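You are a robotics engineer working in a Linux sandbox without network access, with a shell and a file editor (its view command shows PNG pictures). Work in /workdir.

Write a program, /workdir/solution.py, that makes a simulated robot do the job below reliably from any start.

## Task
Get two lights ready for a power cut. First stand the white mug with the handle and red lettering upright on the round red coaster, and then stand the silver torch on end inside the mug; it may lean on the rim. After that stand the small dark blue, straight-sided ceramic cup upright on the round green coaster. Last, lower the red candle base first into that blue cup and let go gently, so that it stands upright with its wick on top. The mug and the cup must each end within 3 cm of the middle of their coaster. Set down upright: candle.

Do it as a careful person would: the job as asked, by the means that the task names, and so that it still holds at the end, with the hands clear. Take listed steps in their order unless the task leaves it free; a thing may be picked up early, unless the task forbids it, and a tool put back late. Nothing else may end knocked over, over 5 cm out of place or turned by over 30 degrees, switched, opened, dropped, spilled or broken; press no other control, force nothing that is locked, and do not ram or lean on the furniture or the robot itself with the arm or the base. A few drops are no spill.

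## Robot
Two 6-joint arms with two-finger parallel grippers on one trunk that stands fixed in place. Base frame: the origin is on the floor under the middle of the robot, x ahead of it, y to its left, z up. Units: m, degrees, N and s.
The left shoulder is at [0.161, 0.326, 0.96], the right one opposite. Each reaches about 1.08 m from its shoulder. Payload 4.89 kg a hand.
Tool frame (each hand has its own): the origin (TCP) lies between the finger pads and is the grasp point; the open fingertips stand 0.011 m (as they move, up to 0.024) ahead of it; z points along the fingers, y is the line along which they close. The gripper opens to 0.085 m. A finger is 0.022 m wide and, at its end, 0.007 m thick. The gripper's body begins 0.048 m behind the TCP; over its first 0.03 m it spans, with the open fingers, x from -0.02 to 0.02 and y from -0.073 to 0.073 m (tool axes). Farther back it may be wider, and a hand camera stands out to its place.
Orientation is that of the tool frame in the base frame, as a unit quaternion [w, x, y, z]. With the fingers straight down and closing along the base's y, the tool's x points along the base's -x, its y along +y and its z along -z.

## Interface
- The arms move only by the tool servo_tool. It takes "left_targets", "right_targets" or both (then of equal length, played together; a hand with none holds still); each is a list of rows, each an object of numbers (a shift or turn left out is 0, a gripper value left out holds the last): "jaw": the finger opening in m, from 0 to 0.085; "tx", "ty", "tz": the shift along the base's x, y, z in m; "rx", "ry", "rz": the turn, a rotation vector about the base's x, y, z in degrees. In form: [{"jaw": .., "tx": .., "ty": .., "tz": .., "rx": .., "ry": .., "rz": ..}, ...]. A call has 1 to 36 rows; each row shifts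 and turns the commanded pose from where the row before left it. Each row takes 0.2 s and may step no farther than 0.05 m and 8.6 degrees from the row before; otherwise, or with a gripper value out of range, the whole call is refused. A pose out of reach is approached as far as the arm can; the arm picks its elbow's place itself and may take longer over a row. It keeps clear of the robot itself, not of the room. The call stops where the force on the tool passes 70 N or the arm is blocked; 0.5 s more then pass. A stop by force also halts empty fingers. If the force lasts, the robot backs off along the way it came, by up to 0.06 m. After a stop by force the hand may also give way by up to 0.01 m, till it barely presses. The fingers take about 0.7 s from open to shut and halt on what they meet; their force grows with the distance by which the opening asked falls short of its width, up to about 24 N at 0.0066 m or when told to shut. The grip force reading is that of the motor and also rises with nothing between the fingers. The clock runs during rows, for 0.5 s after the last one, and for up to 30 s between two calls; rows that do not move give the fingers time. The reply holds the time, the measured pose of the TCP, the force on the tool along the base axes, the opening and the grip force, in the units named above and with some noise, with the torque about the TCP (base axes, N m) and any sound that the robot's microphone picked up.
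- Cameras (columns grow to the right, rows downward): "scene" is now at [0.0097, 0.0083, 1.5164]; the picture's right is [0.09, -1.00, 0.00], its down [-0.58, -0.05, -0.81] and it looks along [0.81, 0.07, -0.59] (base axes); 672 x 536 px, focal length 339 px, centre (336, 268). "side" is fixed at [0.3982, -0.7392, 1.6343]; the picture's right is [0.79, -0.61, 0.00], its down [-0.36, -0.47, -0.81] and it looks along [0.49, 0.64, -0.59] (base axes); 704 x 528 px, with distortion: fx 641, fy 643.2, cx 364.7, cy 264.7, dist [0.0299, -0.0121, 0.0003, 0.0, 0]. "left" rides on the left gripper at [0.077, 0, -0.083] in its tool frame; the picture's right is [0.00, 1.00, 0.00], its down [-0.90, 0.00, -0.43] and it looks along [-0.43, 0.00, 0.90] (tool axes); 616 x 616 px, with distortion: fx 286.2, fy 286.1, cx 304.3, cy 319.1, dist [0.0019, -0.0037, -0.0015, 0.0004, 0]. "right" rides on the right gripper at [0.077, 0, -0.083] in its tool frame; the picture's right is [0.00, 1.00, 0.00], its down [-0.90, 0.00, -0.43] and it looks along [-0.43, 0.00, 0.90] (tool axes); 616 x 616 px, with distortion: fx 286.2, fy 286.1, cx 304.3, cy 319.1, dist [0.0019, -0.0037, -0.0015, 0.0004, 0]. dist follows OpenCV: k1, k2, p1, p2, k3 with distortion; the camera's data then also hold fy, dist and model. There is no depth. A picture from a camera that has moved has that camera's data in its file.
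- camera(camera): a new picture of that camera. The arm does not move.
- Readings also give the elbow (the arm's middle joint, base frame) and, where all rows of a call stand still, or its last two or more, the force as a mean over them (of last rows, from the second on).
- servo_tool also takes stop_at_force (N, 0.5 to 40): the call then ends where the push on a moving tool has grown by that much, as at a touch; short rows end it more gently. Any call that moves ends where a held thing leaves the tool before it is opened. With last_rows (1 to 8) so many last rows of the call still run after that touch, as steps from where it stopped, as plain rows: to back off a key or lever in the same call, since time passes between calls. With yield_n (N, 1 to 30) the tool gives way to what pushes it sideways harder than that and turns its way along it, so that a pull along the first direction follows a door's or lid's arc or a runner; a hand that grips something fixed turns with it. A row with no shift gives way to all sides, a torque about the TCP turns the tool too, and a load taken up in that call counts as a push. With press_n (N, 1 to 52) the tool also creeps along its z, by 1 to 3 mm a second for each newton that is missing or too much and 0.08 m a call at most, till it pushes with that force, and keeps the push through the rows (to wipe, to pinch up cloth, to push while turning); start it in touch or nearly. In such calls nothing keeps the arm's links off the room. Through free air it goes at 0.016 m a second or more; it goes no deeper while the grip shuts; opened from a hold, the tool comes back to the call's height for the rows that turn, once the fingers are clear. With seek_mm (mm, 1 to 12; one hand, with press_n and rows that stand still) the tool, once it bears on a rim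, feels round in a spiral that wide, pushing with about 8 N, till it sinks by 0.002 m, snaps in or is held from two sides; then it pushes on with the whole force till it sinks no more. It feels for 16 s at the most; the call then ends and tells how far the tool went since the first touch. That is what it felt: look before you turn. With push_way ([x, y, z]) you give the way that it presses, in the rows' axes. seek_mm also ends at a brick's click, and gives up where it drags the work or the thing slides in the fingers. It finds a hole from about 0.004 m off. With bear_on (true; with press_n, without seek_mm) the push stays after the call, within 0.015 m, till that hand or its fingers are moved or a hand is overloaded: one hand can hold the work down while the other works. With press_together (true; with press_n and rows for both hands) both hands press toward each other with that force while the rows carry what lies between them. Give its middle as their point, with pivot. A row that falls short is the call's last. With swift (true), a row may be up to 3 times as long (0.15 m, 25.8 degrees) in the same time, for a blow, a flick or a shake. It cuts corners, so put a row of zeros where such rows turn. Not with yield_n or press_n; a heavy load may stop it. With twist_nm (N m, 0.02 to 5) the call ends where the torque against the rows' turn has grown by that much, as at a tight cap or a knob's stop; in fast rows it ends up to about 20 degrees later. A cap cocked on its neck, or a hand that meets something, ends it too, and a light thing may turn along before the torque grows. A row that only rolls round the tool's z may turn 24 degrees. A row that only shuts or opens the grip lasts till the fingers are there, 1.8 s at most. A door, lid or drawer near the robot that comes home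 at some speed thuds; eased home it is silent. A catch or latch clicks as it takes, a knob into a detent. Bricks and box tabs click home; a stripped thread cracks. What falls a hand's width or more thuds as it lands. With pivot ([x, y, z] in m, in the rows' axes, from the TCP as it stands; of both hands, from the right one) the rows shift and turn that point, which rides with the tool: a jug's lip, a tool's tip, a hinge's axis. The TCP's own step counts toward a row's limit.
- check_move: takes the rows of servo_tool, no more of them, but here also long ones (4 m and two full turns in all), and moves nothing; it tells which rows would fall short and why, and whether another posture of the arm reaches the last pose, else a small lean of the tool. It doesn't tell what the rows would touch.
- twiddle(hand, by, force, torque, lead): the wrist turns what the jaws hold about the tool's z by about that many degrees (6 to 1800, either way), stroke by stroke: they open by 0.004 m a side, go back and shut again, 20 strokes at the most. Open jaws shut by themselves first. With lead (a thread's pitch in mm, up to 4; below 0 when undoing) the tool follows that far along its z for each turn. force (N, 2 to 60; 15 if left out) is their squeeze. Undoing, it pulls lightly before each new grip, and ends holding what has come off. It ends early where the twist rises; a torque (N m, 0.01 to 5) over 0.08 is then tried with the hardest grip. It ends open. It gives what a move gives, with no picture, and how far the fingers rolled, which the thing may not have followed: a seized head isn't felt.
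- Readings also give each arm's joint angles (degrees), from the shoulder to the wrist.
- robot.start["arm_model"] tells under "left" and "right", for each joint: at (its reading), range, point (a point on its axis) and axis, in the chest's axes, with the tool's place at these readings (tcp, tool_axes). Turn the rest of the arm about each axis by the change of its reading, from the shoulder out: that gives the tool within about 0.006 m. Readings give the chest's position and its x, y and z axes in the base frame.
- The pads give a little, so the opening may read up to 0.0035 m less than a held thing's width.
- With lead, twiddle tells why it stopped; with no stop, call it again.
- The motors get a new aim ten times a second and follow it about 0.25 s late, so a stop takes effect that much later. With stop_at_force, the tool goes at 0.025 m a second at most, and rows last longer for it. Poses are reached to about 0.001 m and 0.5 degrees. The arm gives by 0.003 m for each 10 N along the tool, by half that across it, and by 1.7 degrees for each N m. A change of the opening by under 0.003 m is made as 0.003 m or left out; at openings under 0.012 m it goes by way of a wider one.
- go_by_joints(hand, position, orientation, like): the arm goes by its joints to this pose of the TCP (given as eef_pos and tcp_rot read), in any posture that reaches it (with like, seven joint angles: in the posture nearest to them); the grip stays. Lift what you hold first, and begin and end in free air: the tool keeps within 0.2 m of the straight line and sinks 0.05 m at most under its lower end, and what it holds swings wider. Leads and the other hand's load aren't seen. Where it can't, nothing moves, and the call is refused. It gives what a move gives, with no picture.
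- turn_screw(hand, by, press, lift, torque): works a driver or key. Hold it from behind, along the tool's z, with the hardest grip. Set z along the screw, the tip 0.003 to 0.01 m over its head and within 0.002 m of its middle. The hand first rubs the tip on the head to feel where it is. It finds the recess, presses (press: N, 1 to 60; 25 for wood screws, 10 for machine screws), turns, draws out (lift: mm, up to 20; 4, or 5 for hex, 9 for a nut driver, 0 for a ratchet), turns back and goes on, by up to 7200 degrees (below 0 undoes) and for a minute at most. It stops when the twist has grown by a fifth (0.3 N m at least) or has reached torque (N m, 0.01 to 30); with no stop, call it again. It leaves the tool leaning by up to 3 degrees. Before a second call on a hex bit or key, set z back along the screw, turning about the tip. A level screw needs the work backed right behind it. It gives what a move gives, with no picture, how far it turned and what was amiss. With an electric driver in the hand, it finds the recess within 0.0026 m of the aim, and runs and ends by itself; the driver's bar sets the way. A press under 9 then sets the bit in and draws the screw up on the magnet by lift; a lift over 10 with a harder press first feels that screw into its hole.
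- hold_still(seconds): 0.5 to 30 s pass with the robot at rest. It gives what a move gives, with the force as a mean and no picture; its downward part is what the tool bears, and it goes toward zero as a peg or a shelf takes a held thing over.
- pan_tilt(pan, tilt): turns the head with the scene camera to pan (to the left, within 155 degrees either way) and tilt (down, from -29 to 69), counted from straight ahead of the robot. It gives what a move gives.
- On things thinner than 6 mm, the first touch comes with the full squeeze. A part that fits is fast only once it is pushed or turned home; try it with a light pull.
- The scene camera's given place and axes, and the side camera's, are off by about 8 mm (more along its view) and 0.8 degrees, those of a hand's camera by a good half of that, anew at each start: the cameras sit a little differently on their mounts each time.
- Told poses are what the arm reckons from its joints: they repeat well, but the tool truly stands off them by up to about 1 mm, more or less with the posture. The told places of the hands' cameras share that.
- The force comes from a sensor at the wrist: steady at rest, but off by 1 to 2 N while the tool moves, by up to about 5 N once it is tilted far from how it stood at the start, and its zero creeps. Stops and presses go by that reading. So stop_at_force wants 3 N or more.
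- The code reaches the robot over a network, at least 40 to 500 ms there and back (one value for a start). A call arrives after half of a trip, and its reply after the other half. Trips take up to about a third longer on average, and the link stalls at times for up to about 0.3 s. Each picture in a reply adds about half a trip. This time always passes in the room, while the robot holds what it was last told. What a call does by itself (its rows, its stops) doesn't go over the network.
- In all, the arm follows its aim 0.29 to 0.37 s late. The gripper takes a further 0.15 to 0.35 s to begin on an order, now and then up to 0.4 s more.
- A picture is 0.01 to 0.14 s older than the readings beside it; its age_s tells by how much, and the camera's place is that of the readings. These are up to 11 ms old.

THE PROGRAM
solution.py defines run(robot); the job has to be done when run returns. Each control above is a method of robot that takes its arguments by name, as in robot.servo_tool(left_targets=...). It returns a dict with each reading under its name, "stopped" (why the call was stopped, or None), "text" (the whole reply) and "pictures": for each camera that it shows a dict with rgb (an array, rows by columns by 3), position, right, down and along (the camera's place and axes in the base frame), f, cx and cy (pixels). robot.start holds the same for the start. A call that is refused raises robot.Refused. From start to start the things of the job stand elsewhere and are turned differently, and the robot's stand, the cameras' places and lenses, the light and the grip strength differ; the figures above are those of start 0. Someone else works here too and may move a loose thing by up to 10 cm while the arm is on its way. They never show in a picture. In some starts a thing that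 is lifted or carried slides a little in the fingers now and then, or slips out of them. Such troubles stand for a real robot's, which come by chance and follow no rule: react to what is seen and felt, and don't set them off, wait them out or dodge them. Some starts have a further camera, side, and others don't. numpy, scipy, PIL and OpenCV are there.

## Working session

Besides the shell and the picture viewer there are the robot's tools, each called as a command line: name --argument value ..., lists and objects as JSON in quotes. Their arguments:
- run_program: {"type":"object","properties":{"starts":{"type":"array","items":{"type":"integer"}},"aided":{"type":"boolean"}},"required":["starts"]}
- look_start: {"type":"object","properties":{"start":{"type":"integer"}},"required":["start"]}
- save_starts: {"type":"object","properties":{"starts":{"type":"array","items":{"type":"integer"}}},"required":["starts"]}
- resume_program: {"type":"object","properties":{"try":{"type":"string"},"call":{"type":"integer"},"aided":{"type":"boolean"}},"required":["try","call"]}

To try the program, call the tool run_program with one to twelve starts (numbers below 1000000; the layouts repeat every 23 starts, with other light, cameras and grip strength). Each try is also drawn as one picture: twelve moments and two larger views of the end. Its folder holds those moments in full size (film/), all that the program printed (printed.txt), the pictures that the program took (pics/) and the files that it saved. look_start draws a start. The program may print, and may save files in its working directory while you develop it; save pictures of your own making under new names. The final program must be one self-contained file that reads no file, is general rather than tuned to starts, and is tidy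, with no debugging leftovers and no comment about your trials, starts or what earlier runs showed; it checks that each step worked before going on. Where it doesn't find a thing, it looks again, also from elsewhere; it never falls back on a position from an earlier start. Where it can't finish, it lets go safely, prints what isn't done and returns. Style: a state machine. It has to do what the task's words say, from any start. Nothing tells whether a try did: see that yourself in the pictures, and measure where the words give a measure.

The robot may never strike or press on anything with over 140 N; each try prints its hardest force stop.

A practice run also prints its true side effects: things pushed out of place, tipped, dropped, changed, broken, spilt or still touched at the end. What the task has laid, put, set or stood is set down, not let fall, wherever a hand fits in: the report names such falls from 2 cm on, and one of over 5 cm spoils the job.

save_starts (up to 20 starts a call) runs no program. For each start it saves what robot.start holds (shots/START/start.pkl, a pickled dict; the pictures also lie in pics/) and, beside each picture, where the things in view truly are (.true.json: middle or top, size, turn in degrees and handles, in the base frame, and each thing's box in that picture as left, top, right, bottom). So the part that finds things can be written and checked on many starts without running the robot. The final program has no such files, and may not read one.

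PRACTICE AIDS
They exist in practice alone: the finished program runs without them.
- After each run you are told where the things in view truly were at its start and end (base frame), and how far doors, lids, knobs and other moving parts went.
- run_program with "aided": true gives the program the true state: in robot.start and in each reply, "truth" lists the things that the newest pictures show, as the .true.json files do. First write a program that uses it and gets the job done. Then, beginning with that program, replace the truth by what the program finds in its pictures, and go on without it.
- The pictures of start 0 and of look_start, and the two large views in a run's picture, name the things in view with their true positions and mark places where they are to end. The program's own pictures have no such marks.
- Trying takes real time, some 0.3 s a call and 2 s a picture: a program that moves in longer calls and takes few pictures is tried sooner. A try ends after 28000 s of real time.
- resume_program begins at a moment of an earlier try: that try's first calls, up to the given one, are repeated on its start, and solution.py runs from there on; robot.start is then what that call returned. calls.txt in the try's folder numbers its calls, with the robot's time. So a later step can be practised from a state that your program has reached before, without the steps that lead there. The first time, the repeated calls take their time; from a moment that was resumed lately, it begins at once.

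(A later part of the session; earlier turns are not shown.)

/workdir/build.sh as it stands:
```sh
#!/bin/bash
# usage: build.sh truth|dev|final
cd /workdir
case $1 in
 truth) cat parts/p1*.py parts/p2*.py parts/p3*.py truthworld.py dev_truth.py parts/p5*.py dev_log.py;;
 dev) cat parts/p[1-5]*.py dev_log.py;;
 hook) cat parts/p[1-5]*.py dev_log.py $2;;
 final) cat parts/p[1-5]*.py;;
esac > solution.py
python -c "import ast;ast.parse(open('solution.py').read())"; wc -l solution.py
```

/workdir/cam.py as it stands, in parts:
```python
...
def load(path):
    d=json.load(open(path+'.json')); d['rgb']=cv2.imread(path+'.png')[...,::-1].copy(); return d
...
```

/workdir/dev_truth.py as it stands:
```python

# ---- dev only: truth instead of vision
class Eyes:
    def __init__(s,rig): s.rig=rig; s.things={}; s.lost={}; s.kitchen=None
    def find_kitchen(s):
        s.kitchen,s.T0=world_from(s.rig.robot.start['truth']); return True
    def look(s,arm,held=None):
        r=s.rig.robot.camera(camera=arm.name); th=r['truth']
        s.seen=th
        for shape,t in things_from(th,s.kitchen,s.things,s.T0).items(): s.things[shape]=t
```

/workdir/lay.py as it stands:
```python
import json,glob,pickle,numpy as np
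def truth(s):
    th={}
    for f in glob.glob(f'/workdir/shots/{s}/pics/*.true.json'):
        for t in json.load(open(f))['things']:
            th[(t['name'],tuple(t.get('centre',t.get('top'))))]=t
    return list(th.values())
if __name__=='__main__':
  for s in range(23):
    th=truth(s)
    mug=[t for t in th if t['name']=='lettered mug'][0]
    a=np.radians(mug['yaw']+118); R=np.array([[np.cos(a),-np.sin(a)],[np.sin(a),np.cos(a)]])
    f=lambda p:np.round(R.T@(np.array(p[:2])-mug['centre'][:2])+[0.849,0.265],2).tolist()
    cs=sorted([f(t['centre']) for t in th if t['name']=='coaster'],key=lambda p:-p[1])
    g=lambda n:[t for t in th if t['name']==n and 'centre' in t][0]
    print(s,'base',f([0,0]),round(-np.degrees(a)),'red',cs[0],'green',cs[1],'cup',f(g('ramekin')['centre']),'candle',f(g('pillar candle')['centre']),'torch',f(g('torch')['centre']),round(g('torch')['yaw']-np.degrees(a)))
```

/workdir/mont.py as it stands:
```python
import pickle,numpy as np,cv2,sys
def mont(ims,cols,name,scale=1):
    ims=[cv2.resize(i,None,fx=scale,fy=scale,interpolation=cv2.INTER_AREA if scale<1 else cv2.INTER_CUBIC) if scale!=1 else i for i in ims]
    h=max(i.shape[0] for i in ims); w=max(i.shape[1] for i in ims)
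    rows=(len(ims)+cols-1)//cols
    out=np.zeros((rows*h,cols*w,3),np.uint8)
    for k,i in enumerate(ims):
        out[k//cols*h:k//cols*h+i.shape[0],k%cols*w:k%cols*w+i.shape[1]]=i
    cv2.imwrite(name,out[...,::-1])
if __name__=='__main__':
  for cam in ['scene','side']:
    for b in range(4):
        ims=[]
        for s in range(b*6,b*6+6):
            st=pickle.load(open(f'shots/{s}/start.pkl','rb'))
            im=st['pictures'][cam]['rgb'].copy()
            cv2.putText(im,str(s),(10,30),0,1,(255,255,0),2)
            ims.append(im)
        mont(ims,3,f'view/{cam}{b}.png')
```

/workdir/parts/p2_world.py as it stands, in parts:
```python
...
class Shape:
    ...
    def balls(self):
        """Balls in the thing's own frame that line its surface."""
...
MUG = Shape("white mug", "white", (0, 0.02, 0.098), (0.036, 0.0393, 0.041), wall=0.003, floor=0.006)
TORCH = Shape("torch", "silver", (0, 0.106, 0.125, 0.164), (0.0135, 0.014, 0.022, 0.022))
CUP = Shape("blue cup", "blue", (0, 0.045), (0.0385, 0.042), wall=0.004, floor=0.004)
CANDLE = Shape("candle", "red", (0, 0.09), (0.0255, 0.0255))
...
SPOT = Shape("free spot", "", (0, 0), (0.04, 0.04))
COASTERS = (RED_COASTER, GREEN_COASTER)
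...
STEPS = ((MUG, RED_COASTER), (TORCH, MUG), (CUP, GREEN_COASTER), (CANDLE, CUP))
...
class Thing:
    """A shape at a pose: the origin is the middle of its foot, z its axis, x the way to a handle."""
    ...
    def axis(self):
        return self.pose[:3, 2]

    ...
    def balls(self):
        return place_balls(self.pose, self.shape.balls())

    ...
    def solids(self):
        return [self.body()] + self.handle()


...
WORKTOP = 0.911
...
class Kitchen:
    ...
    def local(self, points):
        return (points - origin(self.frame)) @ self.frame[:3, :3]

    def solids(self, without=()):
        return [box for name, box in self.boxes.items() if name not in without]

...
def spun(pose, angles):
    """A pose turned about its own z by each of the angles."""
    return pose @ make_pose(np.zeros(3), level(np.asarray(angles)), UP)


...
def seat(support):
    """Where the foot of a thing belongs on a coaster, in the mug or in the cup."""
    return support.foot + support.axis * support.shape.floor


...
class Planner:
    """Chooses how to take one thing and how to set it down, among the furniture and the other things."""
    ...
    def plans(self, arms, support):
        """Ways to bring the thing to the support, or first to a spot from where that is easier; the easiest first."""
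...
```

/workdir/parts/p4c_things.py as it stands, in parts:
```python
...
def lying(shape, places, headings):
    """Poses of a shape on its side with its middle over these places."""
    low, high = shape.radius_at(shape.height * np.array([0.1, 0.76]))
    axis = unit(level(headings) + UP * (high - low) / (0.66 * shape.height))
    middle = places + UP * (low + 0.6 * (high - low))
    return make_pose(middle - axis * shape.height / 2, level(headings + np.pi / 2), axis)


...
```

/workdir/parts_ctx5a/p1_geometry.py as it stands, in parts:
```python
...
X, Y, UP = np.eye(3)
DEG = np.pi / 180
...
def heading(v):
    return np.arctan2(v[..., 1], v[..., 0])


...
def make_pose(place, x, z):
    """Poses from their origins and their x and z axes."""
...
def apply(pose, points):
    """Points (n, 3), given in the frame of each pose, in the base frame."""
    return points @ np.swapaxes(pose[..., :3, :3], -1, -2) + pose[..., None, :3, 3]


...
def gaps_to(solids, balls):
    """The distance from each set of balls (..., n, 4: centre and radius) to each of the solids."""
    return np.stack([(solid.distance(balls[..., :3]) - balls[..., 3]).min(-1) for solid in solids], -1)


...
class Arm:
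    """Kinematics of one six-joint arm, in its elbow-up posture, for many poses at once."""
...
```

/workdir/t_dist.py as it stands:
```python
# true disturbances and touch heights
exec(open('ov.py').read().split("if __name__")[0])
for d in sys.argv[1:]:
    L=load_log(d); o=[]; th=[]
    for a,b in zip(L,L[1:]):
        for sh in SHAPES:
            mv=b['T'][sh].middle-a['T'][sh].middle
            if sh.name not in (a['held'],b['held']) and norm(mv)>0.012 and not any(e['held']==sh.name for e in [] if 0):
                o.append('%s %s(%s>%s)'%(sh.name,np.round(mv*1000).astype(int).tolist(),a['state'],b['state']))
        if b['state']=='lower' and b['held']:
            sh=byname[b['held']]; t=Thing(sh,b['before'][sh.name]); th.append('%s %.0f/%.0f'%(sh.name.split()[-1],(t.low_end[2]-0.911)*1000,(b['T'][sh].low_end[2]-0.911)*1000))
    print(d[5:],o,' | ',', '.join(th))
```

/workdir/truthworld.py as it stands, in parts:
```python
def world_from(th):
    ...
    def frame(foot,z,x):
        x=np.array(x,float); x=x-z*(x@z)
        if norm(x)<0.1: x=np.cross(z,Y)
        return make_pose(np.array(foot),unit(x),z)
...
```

```bash
cd /workdir && grep -n "plan torch" runs/013_start65/log.txt | head -1; sed -n '/plan torch/,/SEARCH/p' runs/013_start65/log.txt | sed -n '12,34p' | cut -c1-220; python t_dist.py runs/013_* | cut -c1-250; python an.py runs/013_start6[578] runs/013_start70 | cut -c1-170 | grep -v stale | grep -v "torch [0-9]*mm [0-9]*deg 0.[4-8]" | head -40
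```

```text
97:   plan torch right -> white mug cost 0.19 tilt 30/56 head -34/10
GRASP
   #71 t207 r 1 jaw [0.6119, -0.0597, 0.9398] F [0.9, -0.3, 0.4] gap 0.0442  
LIFT
   #72 t211 r 9 g12 [0.6117, -0.0593, 0.9779] F [-2.2, -1.1, 9.3] gap 0.0 stopped in row 9 (right hand): the held thing left the tool; the commanded pose  
CARRY
LET_GO
   #73 t213 r 1 jaw [0.612, -0.0596, 0.9779] F [0.9, -0.2, 0.0] gap 0.0797  
RETREAT
   #74 t218 r 23 g8 [0.5731, -0.0298, 1.0599] F [0.6, -0.7, -0.1] gap 0.0797  
   #75 look right14 green coaster moved [5.0, -1.0, 0.0] turned 0 | canc 0.92/1.00 grec 0.99/0.95 whim 0.92/0.36
CHOOSE
SEARCH
   plan torch right -> white mug cost 0.19 tilt 30/56 head -35/10
CLOSE_IN
   #81 look right16 torch moved [4.0, 5.0, 0.0] turned 3 | canc 0.93/0.49 grec 1.06/0.42 tort 0.89/1.00
   #82 t235 r 5 g5 [0.5868, -0.0163, 1.0269] F [0.3, -0.6, 0.3] gap 0.0794  
   #83 t238 r 13 g5 [0.6065, -0.0315, 0.9828] F [0.5, -0.1, 0.2] gap 0.0794  
CLOSE_IN
   #84 look right17  | tort 0.83/1.00
   #85 t240 r 4 g5 [0.6057, -0.0302, 0.9833] F [0.5, -1.0, 0.5] gap 0.0794  
   #86 t243 r 13 g5 [0.6257, -0.0466, 0.9394] F [0.4, -0.5, 0.2] gap 0.0794  
CLOSE_IN
   #87 look right18  | tort 0.79/1.00
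013_start65 ['torch [14, 16, 0](close_in>retreat)']  |  
013_start66 []  |  
013_start67 []  |  
013_start68 []  |  
013_start69 []  |  
013_start70 []  |  
#### runs/013_start65 62 pics; cpu 86
  #61 right10 retreat: blue cup 8mm 0deg 0.90/0.72
  #101 right22 search: blue cup 9mm 0deg 0.92/1.00; torch 7mm 2deg 0.97/1.00
  #127 left14 retreat: blue cup 6mm 0deg 0.87/1.00
  #192 right40 search: candle 7mm 0deg 0.85/1.00
  kitchen err [[-0.0, -1.0], [-5.0, -1.0]]
#### runs/013_start67 58 pics; cpu 82
  #36 left7 search: white mug 10mm 14deg yaw 2 0.76/1.00
  #38 left8 search: white mug 11mm 14deg yaw 3 0.90/1.00
  #45 right5 close_in: white mug 10mm 14deg yaw 2 0.84/1.00
  #48 right6 close_in: white mug 9mm 14deg yaw 3 0.75/0.95
  #51 right7 close_in: white mug 10mm 14deg yaw 3 0.74/0.84
  #54 right8 carry: white mug(held) 11mm 11deg yaw 3 0.83/0.85
  #133 right30 search: blue cup 4mm 6deg 0.84/1.00
  #136 right31 close_in: blue cup 3mm 6deg 0.83/1.00
  #139 right32 close_in: blue cup 3mm 6deg 0.75/0.94
  #142 right33 close_in: blue cup 3mm 6deg 0.65/0.81
  kitchen err [[-1.0, -2.0], [-4.0, -2.0]]
#### runs/013_start68 58 pics; cpu 79
  #80 right24 close_in: torch 8mm 2deg 0.95/1.00
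  #83 right25 close_in: torch 7mm 2deg 0.98/1.00
  #86 right26 close_in: torch 8mm 2deg 0.94/1.00
  #162 right48 search: candle 4mm 6deg 0.69/1.00
  #164 right49 search: candle 5mm 6deg 0.80/1.00
  #166 right50 close_in: candle 4mm 6deg 0.73/1.00
  #169 right51 close_in: candle 5mm 6deg 0.72/1.00
  #172 right52 close_in: candle 7mm 6deg 0.63/1.00
  kitchen err [[4.0, 3.0], [-0.0, 3.0]]
#### runs/013_start70 54 pics; cpu 72
  #6 right2 survey: blue cup 7mm 0deg 0.94/1.00
  #30 right9 search: white mug 10mm 14deg yaw 2 0.88/1.00
  #35 right10 close_in: white mug 11mm 14deg yaw 2 0.86/1.00
  #38 right11 close_in: white mug 11mm 14deg yaw 2 0.89/0.95
  #41 right12 close_in: white mug 11mm 14deg yaw 3 0.93/0.84
  #44 right13 carry: white mug(held) 12mm 13deg yaw 3 0.90/0.86
  #48 right14 carry: blue cup 7mm 0deg 0.95/0.58
  kitchen err [[1.0, -2.0], [-4.0, -3.0]]
```

```bash
cd /workdir && cat > t_lie.py <<'EOF'
exec(open('ds.py').read())
from multiprocessing import Pool
name=sys.argv[1]; SH={'mug':MUG,'candle':CANDLE,'cup':CUP}[name]
def one(i):
    s=i%23; rng=np.random.default_rng(i); st=pickle.load(open(f'shots/{s}/start.pkl','rb')); k,T=world_from(shot_truth(s)); arms=[Arm(h,st) for h in ('left','right')]
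    t=T[TORCH]; T[TORCH]=Thing(TORCH,lying(TORCH,t.middle*(1,1,0)+UP*WORKTOP,heading(t.axis))); sup=dict(STEPS)[SH]; a0=T[SH].foot
    for sh,su in STEPS:
        if sh is SH: break
        T[sh]=Thing(sh,make_pose(seat(T[su]),-X,UP))
    if SH is MUG: a0=apply(k.frame,np.array([(0.12,-0.17,0)]))[0]
    for _ in range(200):
        p=a0+rng.uniform(0,0.8)**2*(T[sup].foot-a0)+rng.normal(0,0.05,3); p[2]=WORKTOP; P=lying(SH,p,np.array(rng.uniform(-np.pi,np.pi)))
        if SH is MUG: P=spun(P,rng.choice([30,150])*DEG*-np.sign(P[2,1]))
        th=Thing(SH,P); so=k.solids(('worktop','sachets'))+[x for o in T.values() if o.shape is not SH and o.shape not in COASTERS for x in o.solids()]
        if gaps_to(so,th.balls()).min()>0.002 and k.local(p)[0]>0.025: break
    T[SH]=th; ps=Planner(k,T,SH).plans(arms,T[sup])
    return k.local(p)[:2].round(2).tolist(),int(heading(th.axis@k.frame[:3,:3])/DEG),('%.1f w%.0f%s'%(ps[0].cost,ps[0].grip.widths[1]*1000,' spot'*(ps[0].support.shape is SPOT)) if ps else None)
with Pool(2) as p: R=p.map(one,range(int(sys.argv[2])))
print('none',[r[:2] for r in R if not r[2]]); print([r[2] for r in R if r[2]])
EOF
time python t_lie.py mug 46; python t_lie.py candle 30
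```

```text
none [([0.2, -0.37], 14), ([0.18, -0.33], 3), ([0.08, -0.1], 123), ([0.13, -0.39], 17), ([0.28, -0.46], 77), ([0.23, -0.48], 4), ([0.19, -0.42], 50), ([0.21, -0.37], 25), ([0.08, -0.22], 50), ([0.28, -0.4], 47), ([0.08, -0.27], -14), ([0.26, -0.47], 44), ([0.27, -0.44], 76), ([0.27, -0.4], 15), ([0.26, -0.36], -56), ([0.24, -0.37], 63), ([0.33, -0.52], -65), ([0.1, -0.22], -36), ([0.19, -0.36], -65), ([0.11, -0.31], 23), ([0.26, -0.39], 45)]
['1.4 w24', '0.3 w24', '0.2 w24', '0.3 w24', '1.5 w24', '0.3 w24', '0.2 w24', '1.0 w24', '1.4 w24', '0.2 w24', '0.1 w24', '1.4 w24', '0.6 w24', '0.3 w24', '1.5 w24', '0.6 w24', '0.3 w24', '0.1 w24', '0.3 w24', '0.3 w24', '0.4 w24', '0.5 w24', '0.3 w24', '0.4 w24', '0.2 w24']
none [([0.14, -0.73], 38), ([0.19, -0.8], -71), ([0.16, -0.85], 4), ([0.17, -0.74], -32), ([0.1, -0.76], 55), ([0.15, -0.84], 23)]
['0.3 w63', '0.8 w63', '0.3 w63', '0.3 w63', '0.8 w63', '0.5 w63', '0.3 w63', '0.3 w63', '0.3 w63', '0.4 w63', '0.3 w63', '0.7 w63', '1.1 w63', '0.5 w63', '0.3 w63', '1.1 w63', '0.4 w63', '0.3 w63', '0.3 w63', '0.3 w63', '0.3 w63', '0.3 w63', '1.0 w63', '0.3 w63']
real	0m19.691s
user	0m36.374s
sys	0m0.290s
```

```bash
cd /workdir && ./build.sh final && wc -l solution.py && ls
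```

```text
1684 solution.py
1684 solution.py
an.py
brief.sh
build.sh
cal.pkl
cal0_left.npy
cal0_right.npy
cam.py
col.pkl
det0.pkl
det1.pkl
dev_log.py
dev_truth.py
ds.py
e2.py
e3.py
e4.py
e5.py
edit.py
ev.pkl
ev.py
evh.pkl
evh.py
evt.pkl
evt.py
explore.py
fing.pkl
hook_drop.py
lay.py
m.py
mont.py
ov.py
parts
parts_ctx2
parts_ctx3
parts_ctx4
parts_ctx5a
pics
prof.pkl
rp.py
runs
shots
solution.py
st.sh
start0
summ.py
t_cal.py
t_cal2.py
t_col.py
t_cov.py
t_det.py
t_det2.py
t_dist.py
t_fing.py
t_fing2.py
t_fp.py
t_fp2.py
t_glob.py
t_h.py
t_held.py
t_k2.py
t_k3.py
t_kin.py
t_kit.py
t_lie.py
t_load.py
t_mc.py
t_mc2.py
t_mos.py
t_ov.py
t_plan.py
t_prof.py
t_prof2.py
t_shape.py
t_show.py
t_sift.py
t_tray.py
t_wb.py
t_wb2.py
t_why.py
truthworld.py
v1.py
view
wb.pkl
```

```bash
cd /workdir && wc -l parts/* && cat parts/p1*
```

```text
  260 parts/p1_geometry.py
  462 parts/p2_world.py
   54 parts/p3_rig.py
  148 parts/p4a_view.py
   47 parts/p4b_kitchen.py
  397 parts/p4c_things.py
  316 parts/p5_job.py
 1684 total
"""Get two lights ready: mug on the red coaster, torch in the mug, cup on the green coaster, candle in the cup.

A state machine (class Job) takes the first step that does not hold yet, looks, plans a grasp and a
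set-down for either arm, carries it out under force guards and looks again to see that it worked.
Lengths are metres, angles radians; a pose is a 4 x 4 matrix in the base frame.
"""
import copy
import itertools
from dataclasses import dataclass, replace

import cv2
import numpy as np
from scipy.ndimage import gaussian_filter1d
from scipy.sparse.csgraph import dijkstra
from scipy.spatial.transform import Rotation

X, Y, UP = np.eye(3)
DEG = np.pi / 180


# ---------------------------------------------------------------- geometry

def norm(v):
    return np.linalg.norm(v, axis=-1)


def unit(v):
    return v / np.maximum(norm(v), 1e-12)[..., None]


def dot(a, b):
    return (a * b).sum(-1)


def level(angle):
    """Level unit vectors with these headings."""
    return np.stack([np.cos(angle), np.sin(angle), np.zeros_like(angle, dtype=float)], -1)


def heading(v):
    return np.arctan2(v[..., 1], v[..., 0])


def wrap(angle):
    return (angle + np.pi) % (2 * np.pi) - np.pi


def make_pose(place, x, z):
    """Poses from their origins and their x and z axes."""
    place, x, z = np.broadcast_arrays(place, x, z)
    pose = np.zeros(place.shape[:-1] + (4, 4))
    pose[..., :3, :] = np.stack([x, np.cross(z, x), z, place], -1)
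    pose[..., 3, 3] = 1
    return pose


def tool_pose(place, toward, tilt, flip=1):
    """Fingers tilted from straight down toward a heading; flip 1 has the camera below, -1 on top."""
    way, tilt = level(np.asarray(toward)), np.asarray(tilt)[..., None]
    x = -(way * np.cos(tilt) + UP * np.sin(tilt)) * np.asarray(flip)[..., None]
    return make_pose(place, x, way * np.sin(tilt) - UP * np.cos(tilt))


def origin(pose):
    return pose[..., :3, 3]


def shifted(pose, by):
    pose = pose.copy()
    pose[..., :3, 3] += by
    return pose


def apply(pose, points):
    """Points (n, 3), given in the frame of each pose, in the base frame."""
    return points @ np.swapaxes(pose[..., :3, :3], -1, -2) + pose[..., None, :3, 3]


def turn_between(a, b):
    """The rotation vector, in base axes, that turns pose a to pose b."""
    return Rotation.from_matrix(b[..., :3, :3] @ np.swapaxes(a[..., :3, :3], -1, -2)).as_rotvec()


def twisted(step):
    """The pose changes made of shifts step[..., :3] and rotation vectors step[..., 3:]."""
    pose = np.tile(np.eye(4), step.shape[:-1] + (1, 1))
    pose[..., :3, :3] = Rotation.from_rotvec(step[..., 3:]).as_matrix()
    return shifted(pose, step[..., :3])


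def tipped(pose, axis, pivot):
    """The pose turned about a pivot, the shortest way, until its z lies along the axis."""
    turn = Rotation.align_vectors(axis, pose[:3, 2])[0].as_rotvec()
    return shifted(twisted(np.r_[0, 0, 0, turn]) @ shifted(pose, -pivot), pivot)


def between(a, b, share):
    """The poses at these shares of the straight way from a to b."""
    step = np.multiply.outer(share, np.r_[origin(b) - origin(a), turn_between(a, b)])
    return shifted(twisted(step) @ shifted(a, -origin(a)), origin(a))


def line_between(a, b, spacing=0.008):
    """Poses all along the straight way from a to b."""
    length = max(norm(origin(b) - origin(a)), 0.2 * norm(turn_between(a, b)))
    return between(a, b, np.linspace(0, 1, int(length / spacing) + 2))


def grid(*axes):
    """All combinations of the given values, one array for each."""
    return [a.ravel() for a in np.meshgrid(*axes, indexing="ij")]


# ---------------------------------------------------------------- solids

@dataclass
class Box:
    pose: np.ndarray
    half: np.ndarray

    def distance(self, points):
        out = np.abs((points - origin(self.pose)) @ self.pose[:3, :3]) - self.half
        return norm(np.maximum(out, 0)) + np.minimum(out.max(-1), 0)


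@dataclass
class Rod:
    """A solid cylinder between two points."""
    start: np.ndarray
    end: np.ndarray
    radius: float

    def distance(self, points):
        axis, rel = unit(self.end - self.start), points - (self.start + self.end) / 2
        along = rel @ axis
        side = np.sqrt(np.maximum(dot(rel, rel) - along ** 2, 0)) - self.radius
        cap = np.abs(along) - norm(self.end - self.start) / 2
        return np.hypot(np.maximum(side, 0), np.maximum(cap, 0)) + np.minimum(np.maximum(side, cap), 0)


def gaps_to(solids, balls):
    """The distance from each set of balls (..., n, 4: centre and radius) to each of the solids."""
    return np.stack([(solid.distance(balls[..., :3]) - balls[..., 3]).min(-1) for solid in solids], -1)


def place_balls(pose, balls):
    centres = apply(pose, balls[:, :3])
    return np.concatenate([centres, np.broadcast_to(balls[:, 3:], centres.shape[:-1] + (1,))], -1)


# ---------------------------------------------------------------- the arms

OPEN = 0.085
CAMERA = np.array([0.077, 0, -0.083])  # in the tool frame
SIGHT_LINE = np.array([-0.15, 0, 0.99])  # from that camera, clear of the fingers


def fingertip(jaw):
    """How far the fingertips stand ahead of the TCP at this opening."""
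    return 0.024 - 0.013 * (jaw / OPEN) ** 2


def hand_balls(jaw):
    """Balls in the tool frame that cover the fingers, the gripper's body and what is mounted on it."""
    tip, half = fingertip(jaw), jaw / 2
    balls = [(0.081, 0, -0.0985, 0.022), (0.052, 0, -0.115, 0.012), (-0.044, 0, -0.092, 0.019),
             (-0.044, 0, -0.11, 0.019), (0, 0, -0.082, 0.028), (0, 0, -0.125, 0.042)]
    for s in (-1, 1):
        balls += [(x, s * (half + 0.004), tip - back, 0.006) for x in (-0.006, 0.006) for back in (0.006, 0.017)]
        balls += [(0, s * (half + 0.008), tip - 0.031, 0.012), (0, s * (half + 0.014), tip - 0.047, 0.016),
                  (0, s * (half / 2 + 0.008), tip / 2 - 0.066, 0.02), (0, s * (0.05 + half / 5), tip - 0.074, 0.016),
                  (0, s * 0.045, -0.085, 0.022)]
    return np.array(balls)


class Arm:
    """Kinematics of one six-joint arm, in its elbow-up posture, for many poses at once."""

    def __init__(self, name, start):
        model = start["arm_model"][name]
        point, across = np.array(model["point"]), np.array(model["axis"][1])
        self.name = name
        self.base = point[0] + start["chest position"]
        self.side = -np.sign(self.base[1])
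        self.upper, self.fore = (norm(np.cross(point[i + 1] - point[i], across)) for i in (2, 3))
        self.offset = abs((point[5] - point[0]) @ across)
        self.shoulder = abs((point[1] - point[0]) @ across)
        self.wrist = abs((point[6] - point[5]) @ model["axis"][5])
        self.hand = abs((model["tcp"] - point[5]) @ model["axis"][6])
        self.low, self.high = np.delete(model["range"], 2, 0).T * DEG + [[4 * DEG], [-4 * DEG]]
        self.low[2], self.low[4], self.high[4] = 10 * DEG, 15 * DEG, 165 * DEG

    def _axes(self, q):
        """The arm's outward and inward directions and those of its two wrist links."""
        out = level(self.side * q[..., 0])
        inward = self.side * np.cross(UP, out)
        pitch = (q[..., 1] + q[..., 2] - q[..., 3])[..., None]
        link = out * np.cos(pitch) - UP * np.sin(pitch)
        down = -UP * np.cos(pitch) - out * np.sin(pitch)
        return out, inward, link, down * np.sin(q[..., 4:5]) + inward * np.cos(q[..., 4:5])

    def _joints(self, q):
        out, inward, link, z = self._axes(q)
        a, b = q[..., 1:2], q[..., 1:2] + q[..., 2:3]
        elbow = self.base + self.upper * (out * np.sin(a) + UP * np.cos(a))
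        wrist1 = elbow + self.fore * (out * np.sin(b) + UP * np.cos(b))
        wrist2 = wrist1 + self.offset * inward
        return elbow, wrist1, wrist2, wrist2 + self.wrist * link, inward, link, z

    def pose(self, q):
        *_, wrist3, _, link, z = self._joints(q)
        roll = self.side * q[..., 5:6]
        return make_pose(wrist3 + self.hand * z, -link * np.cos(roll) - np.cross(z, link) * np.sin(roll), z)

    def solve(self, pose):
        """Joint angles for these tool poses; NaN where a pose is out of reach."""
        x, z = pose[..., :3, 0], pose[..., :3, 2]
        wrist3 = origin(pose) - self.hand * z - self.base
        with np.errstate(invalid="ignore", divide="ignore"):
            yaw = heading(wrist3) - self.side * np.arcsin(self.offset / norm(wrist3[..., :2]))
            out = level(yaw)
            q5 = np.arccos(np.clip(self.side * dot(z, np.cross(UP, out)), -1, 1))
            pitch = np.arctan2(-dot(z, out), -z[..., 2])
            link = out * np.cos(pitch)[..., None] - UP * np.sin(pitch)[..., None]
            wrist1 = wrist3 - self.wrist * link
            r, h = dot(wrist1, out), wrist1[..., 2]
            q3 = np.arccos((r * r + h * h - self.upper ** 2 - self.fore ** 2) / (2 * self.upper * self.fore))
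            q2 = np.arctan2(r, h) - np.arctan2(self.fore * np.sin(q3), self.upper + self.fore * np.cos(q3))
            q6 = self.side * np.arctan2(-dot(x, np.cross(z, link)), -dot(x, link))
            q = np.stack([self.side * wrap(yaw), q2, q3, q2 + q3 - pitch, q5, q6], -1)
            return np.where(((q >= self.low) & (q <= self.high)).all(-1, keepdims=True), q, np.nan)

    def links(self, q):
        """Start, end and radius of each link behind the gripper, from the shoulder out."""
        elbow, wrist1, wrist2, wrist3, inward, link, z = self._joints(q)
        aside = self.shoulder * inward
        return [(self.base + aside, elbow + aside, 0.066), (elbow + aside, elbow, 0.066), (elbow, wrist1, 0.047),
                (wrist1 - 0.015 * inward, wrist2, 0.047), (wrist2 - 0.025 * link, wrist3, 0.045),
                (wrist3 - 0.03 * z, wrist3 + 0.09 * z, 0.043)]

    def link_balls(self, q):
        balls = []
        for (start, end, radius), count in zip(self.links(q), (7, 3, 10, 5, 4, 4)):
            balls += [np.concatenate([start + share * (end - start), np.full(end.shape[:-1] + (1,), radius)], -1)
                      for share in np.linspace(0, 1, count)]
        return np.stack(balls, -2)

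    def own_gap(self, q, balls):
        """The least distance of balls at the hand from the arm's own upper arm and forearm."""
        gap = np.inf
        for start, end, radius in self.links(q)[:3]:
            run, rel = (end - start)[..., None, :], balls[..., :3] - start[..., None, :]
            share = np.clip(dot(rel, run) / dot(run, run), 0, 1)
            gap = np.minimum(gap, (norm(rel - share[..., None] * run) - balls[..., 3]).min(-1) - radius)
        return gap

    def strain(self, q):
        """A cost that grows as the arm nears its full stretch, a straight wrist or a joint's end."""
        near = np.maximum(0, 1 - np.minimum(q - self.low, self.high - q) / (25 * DEG))
        return (near ** 2).sum(-1)
```

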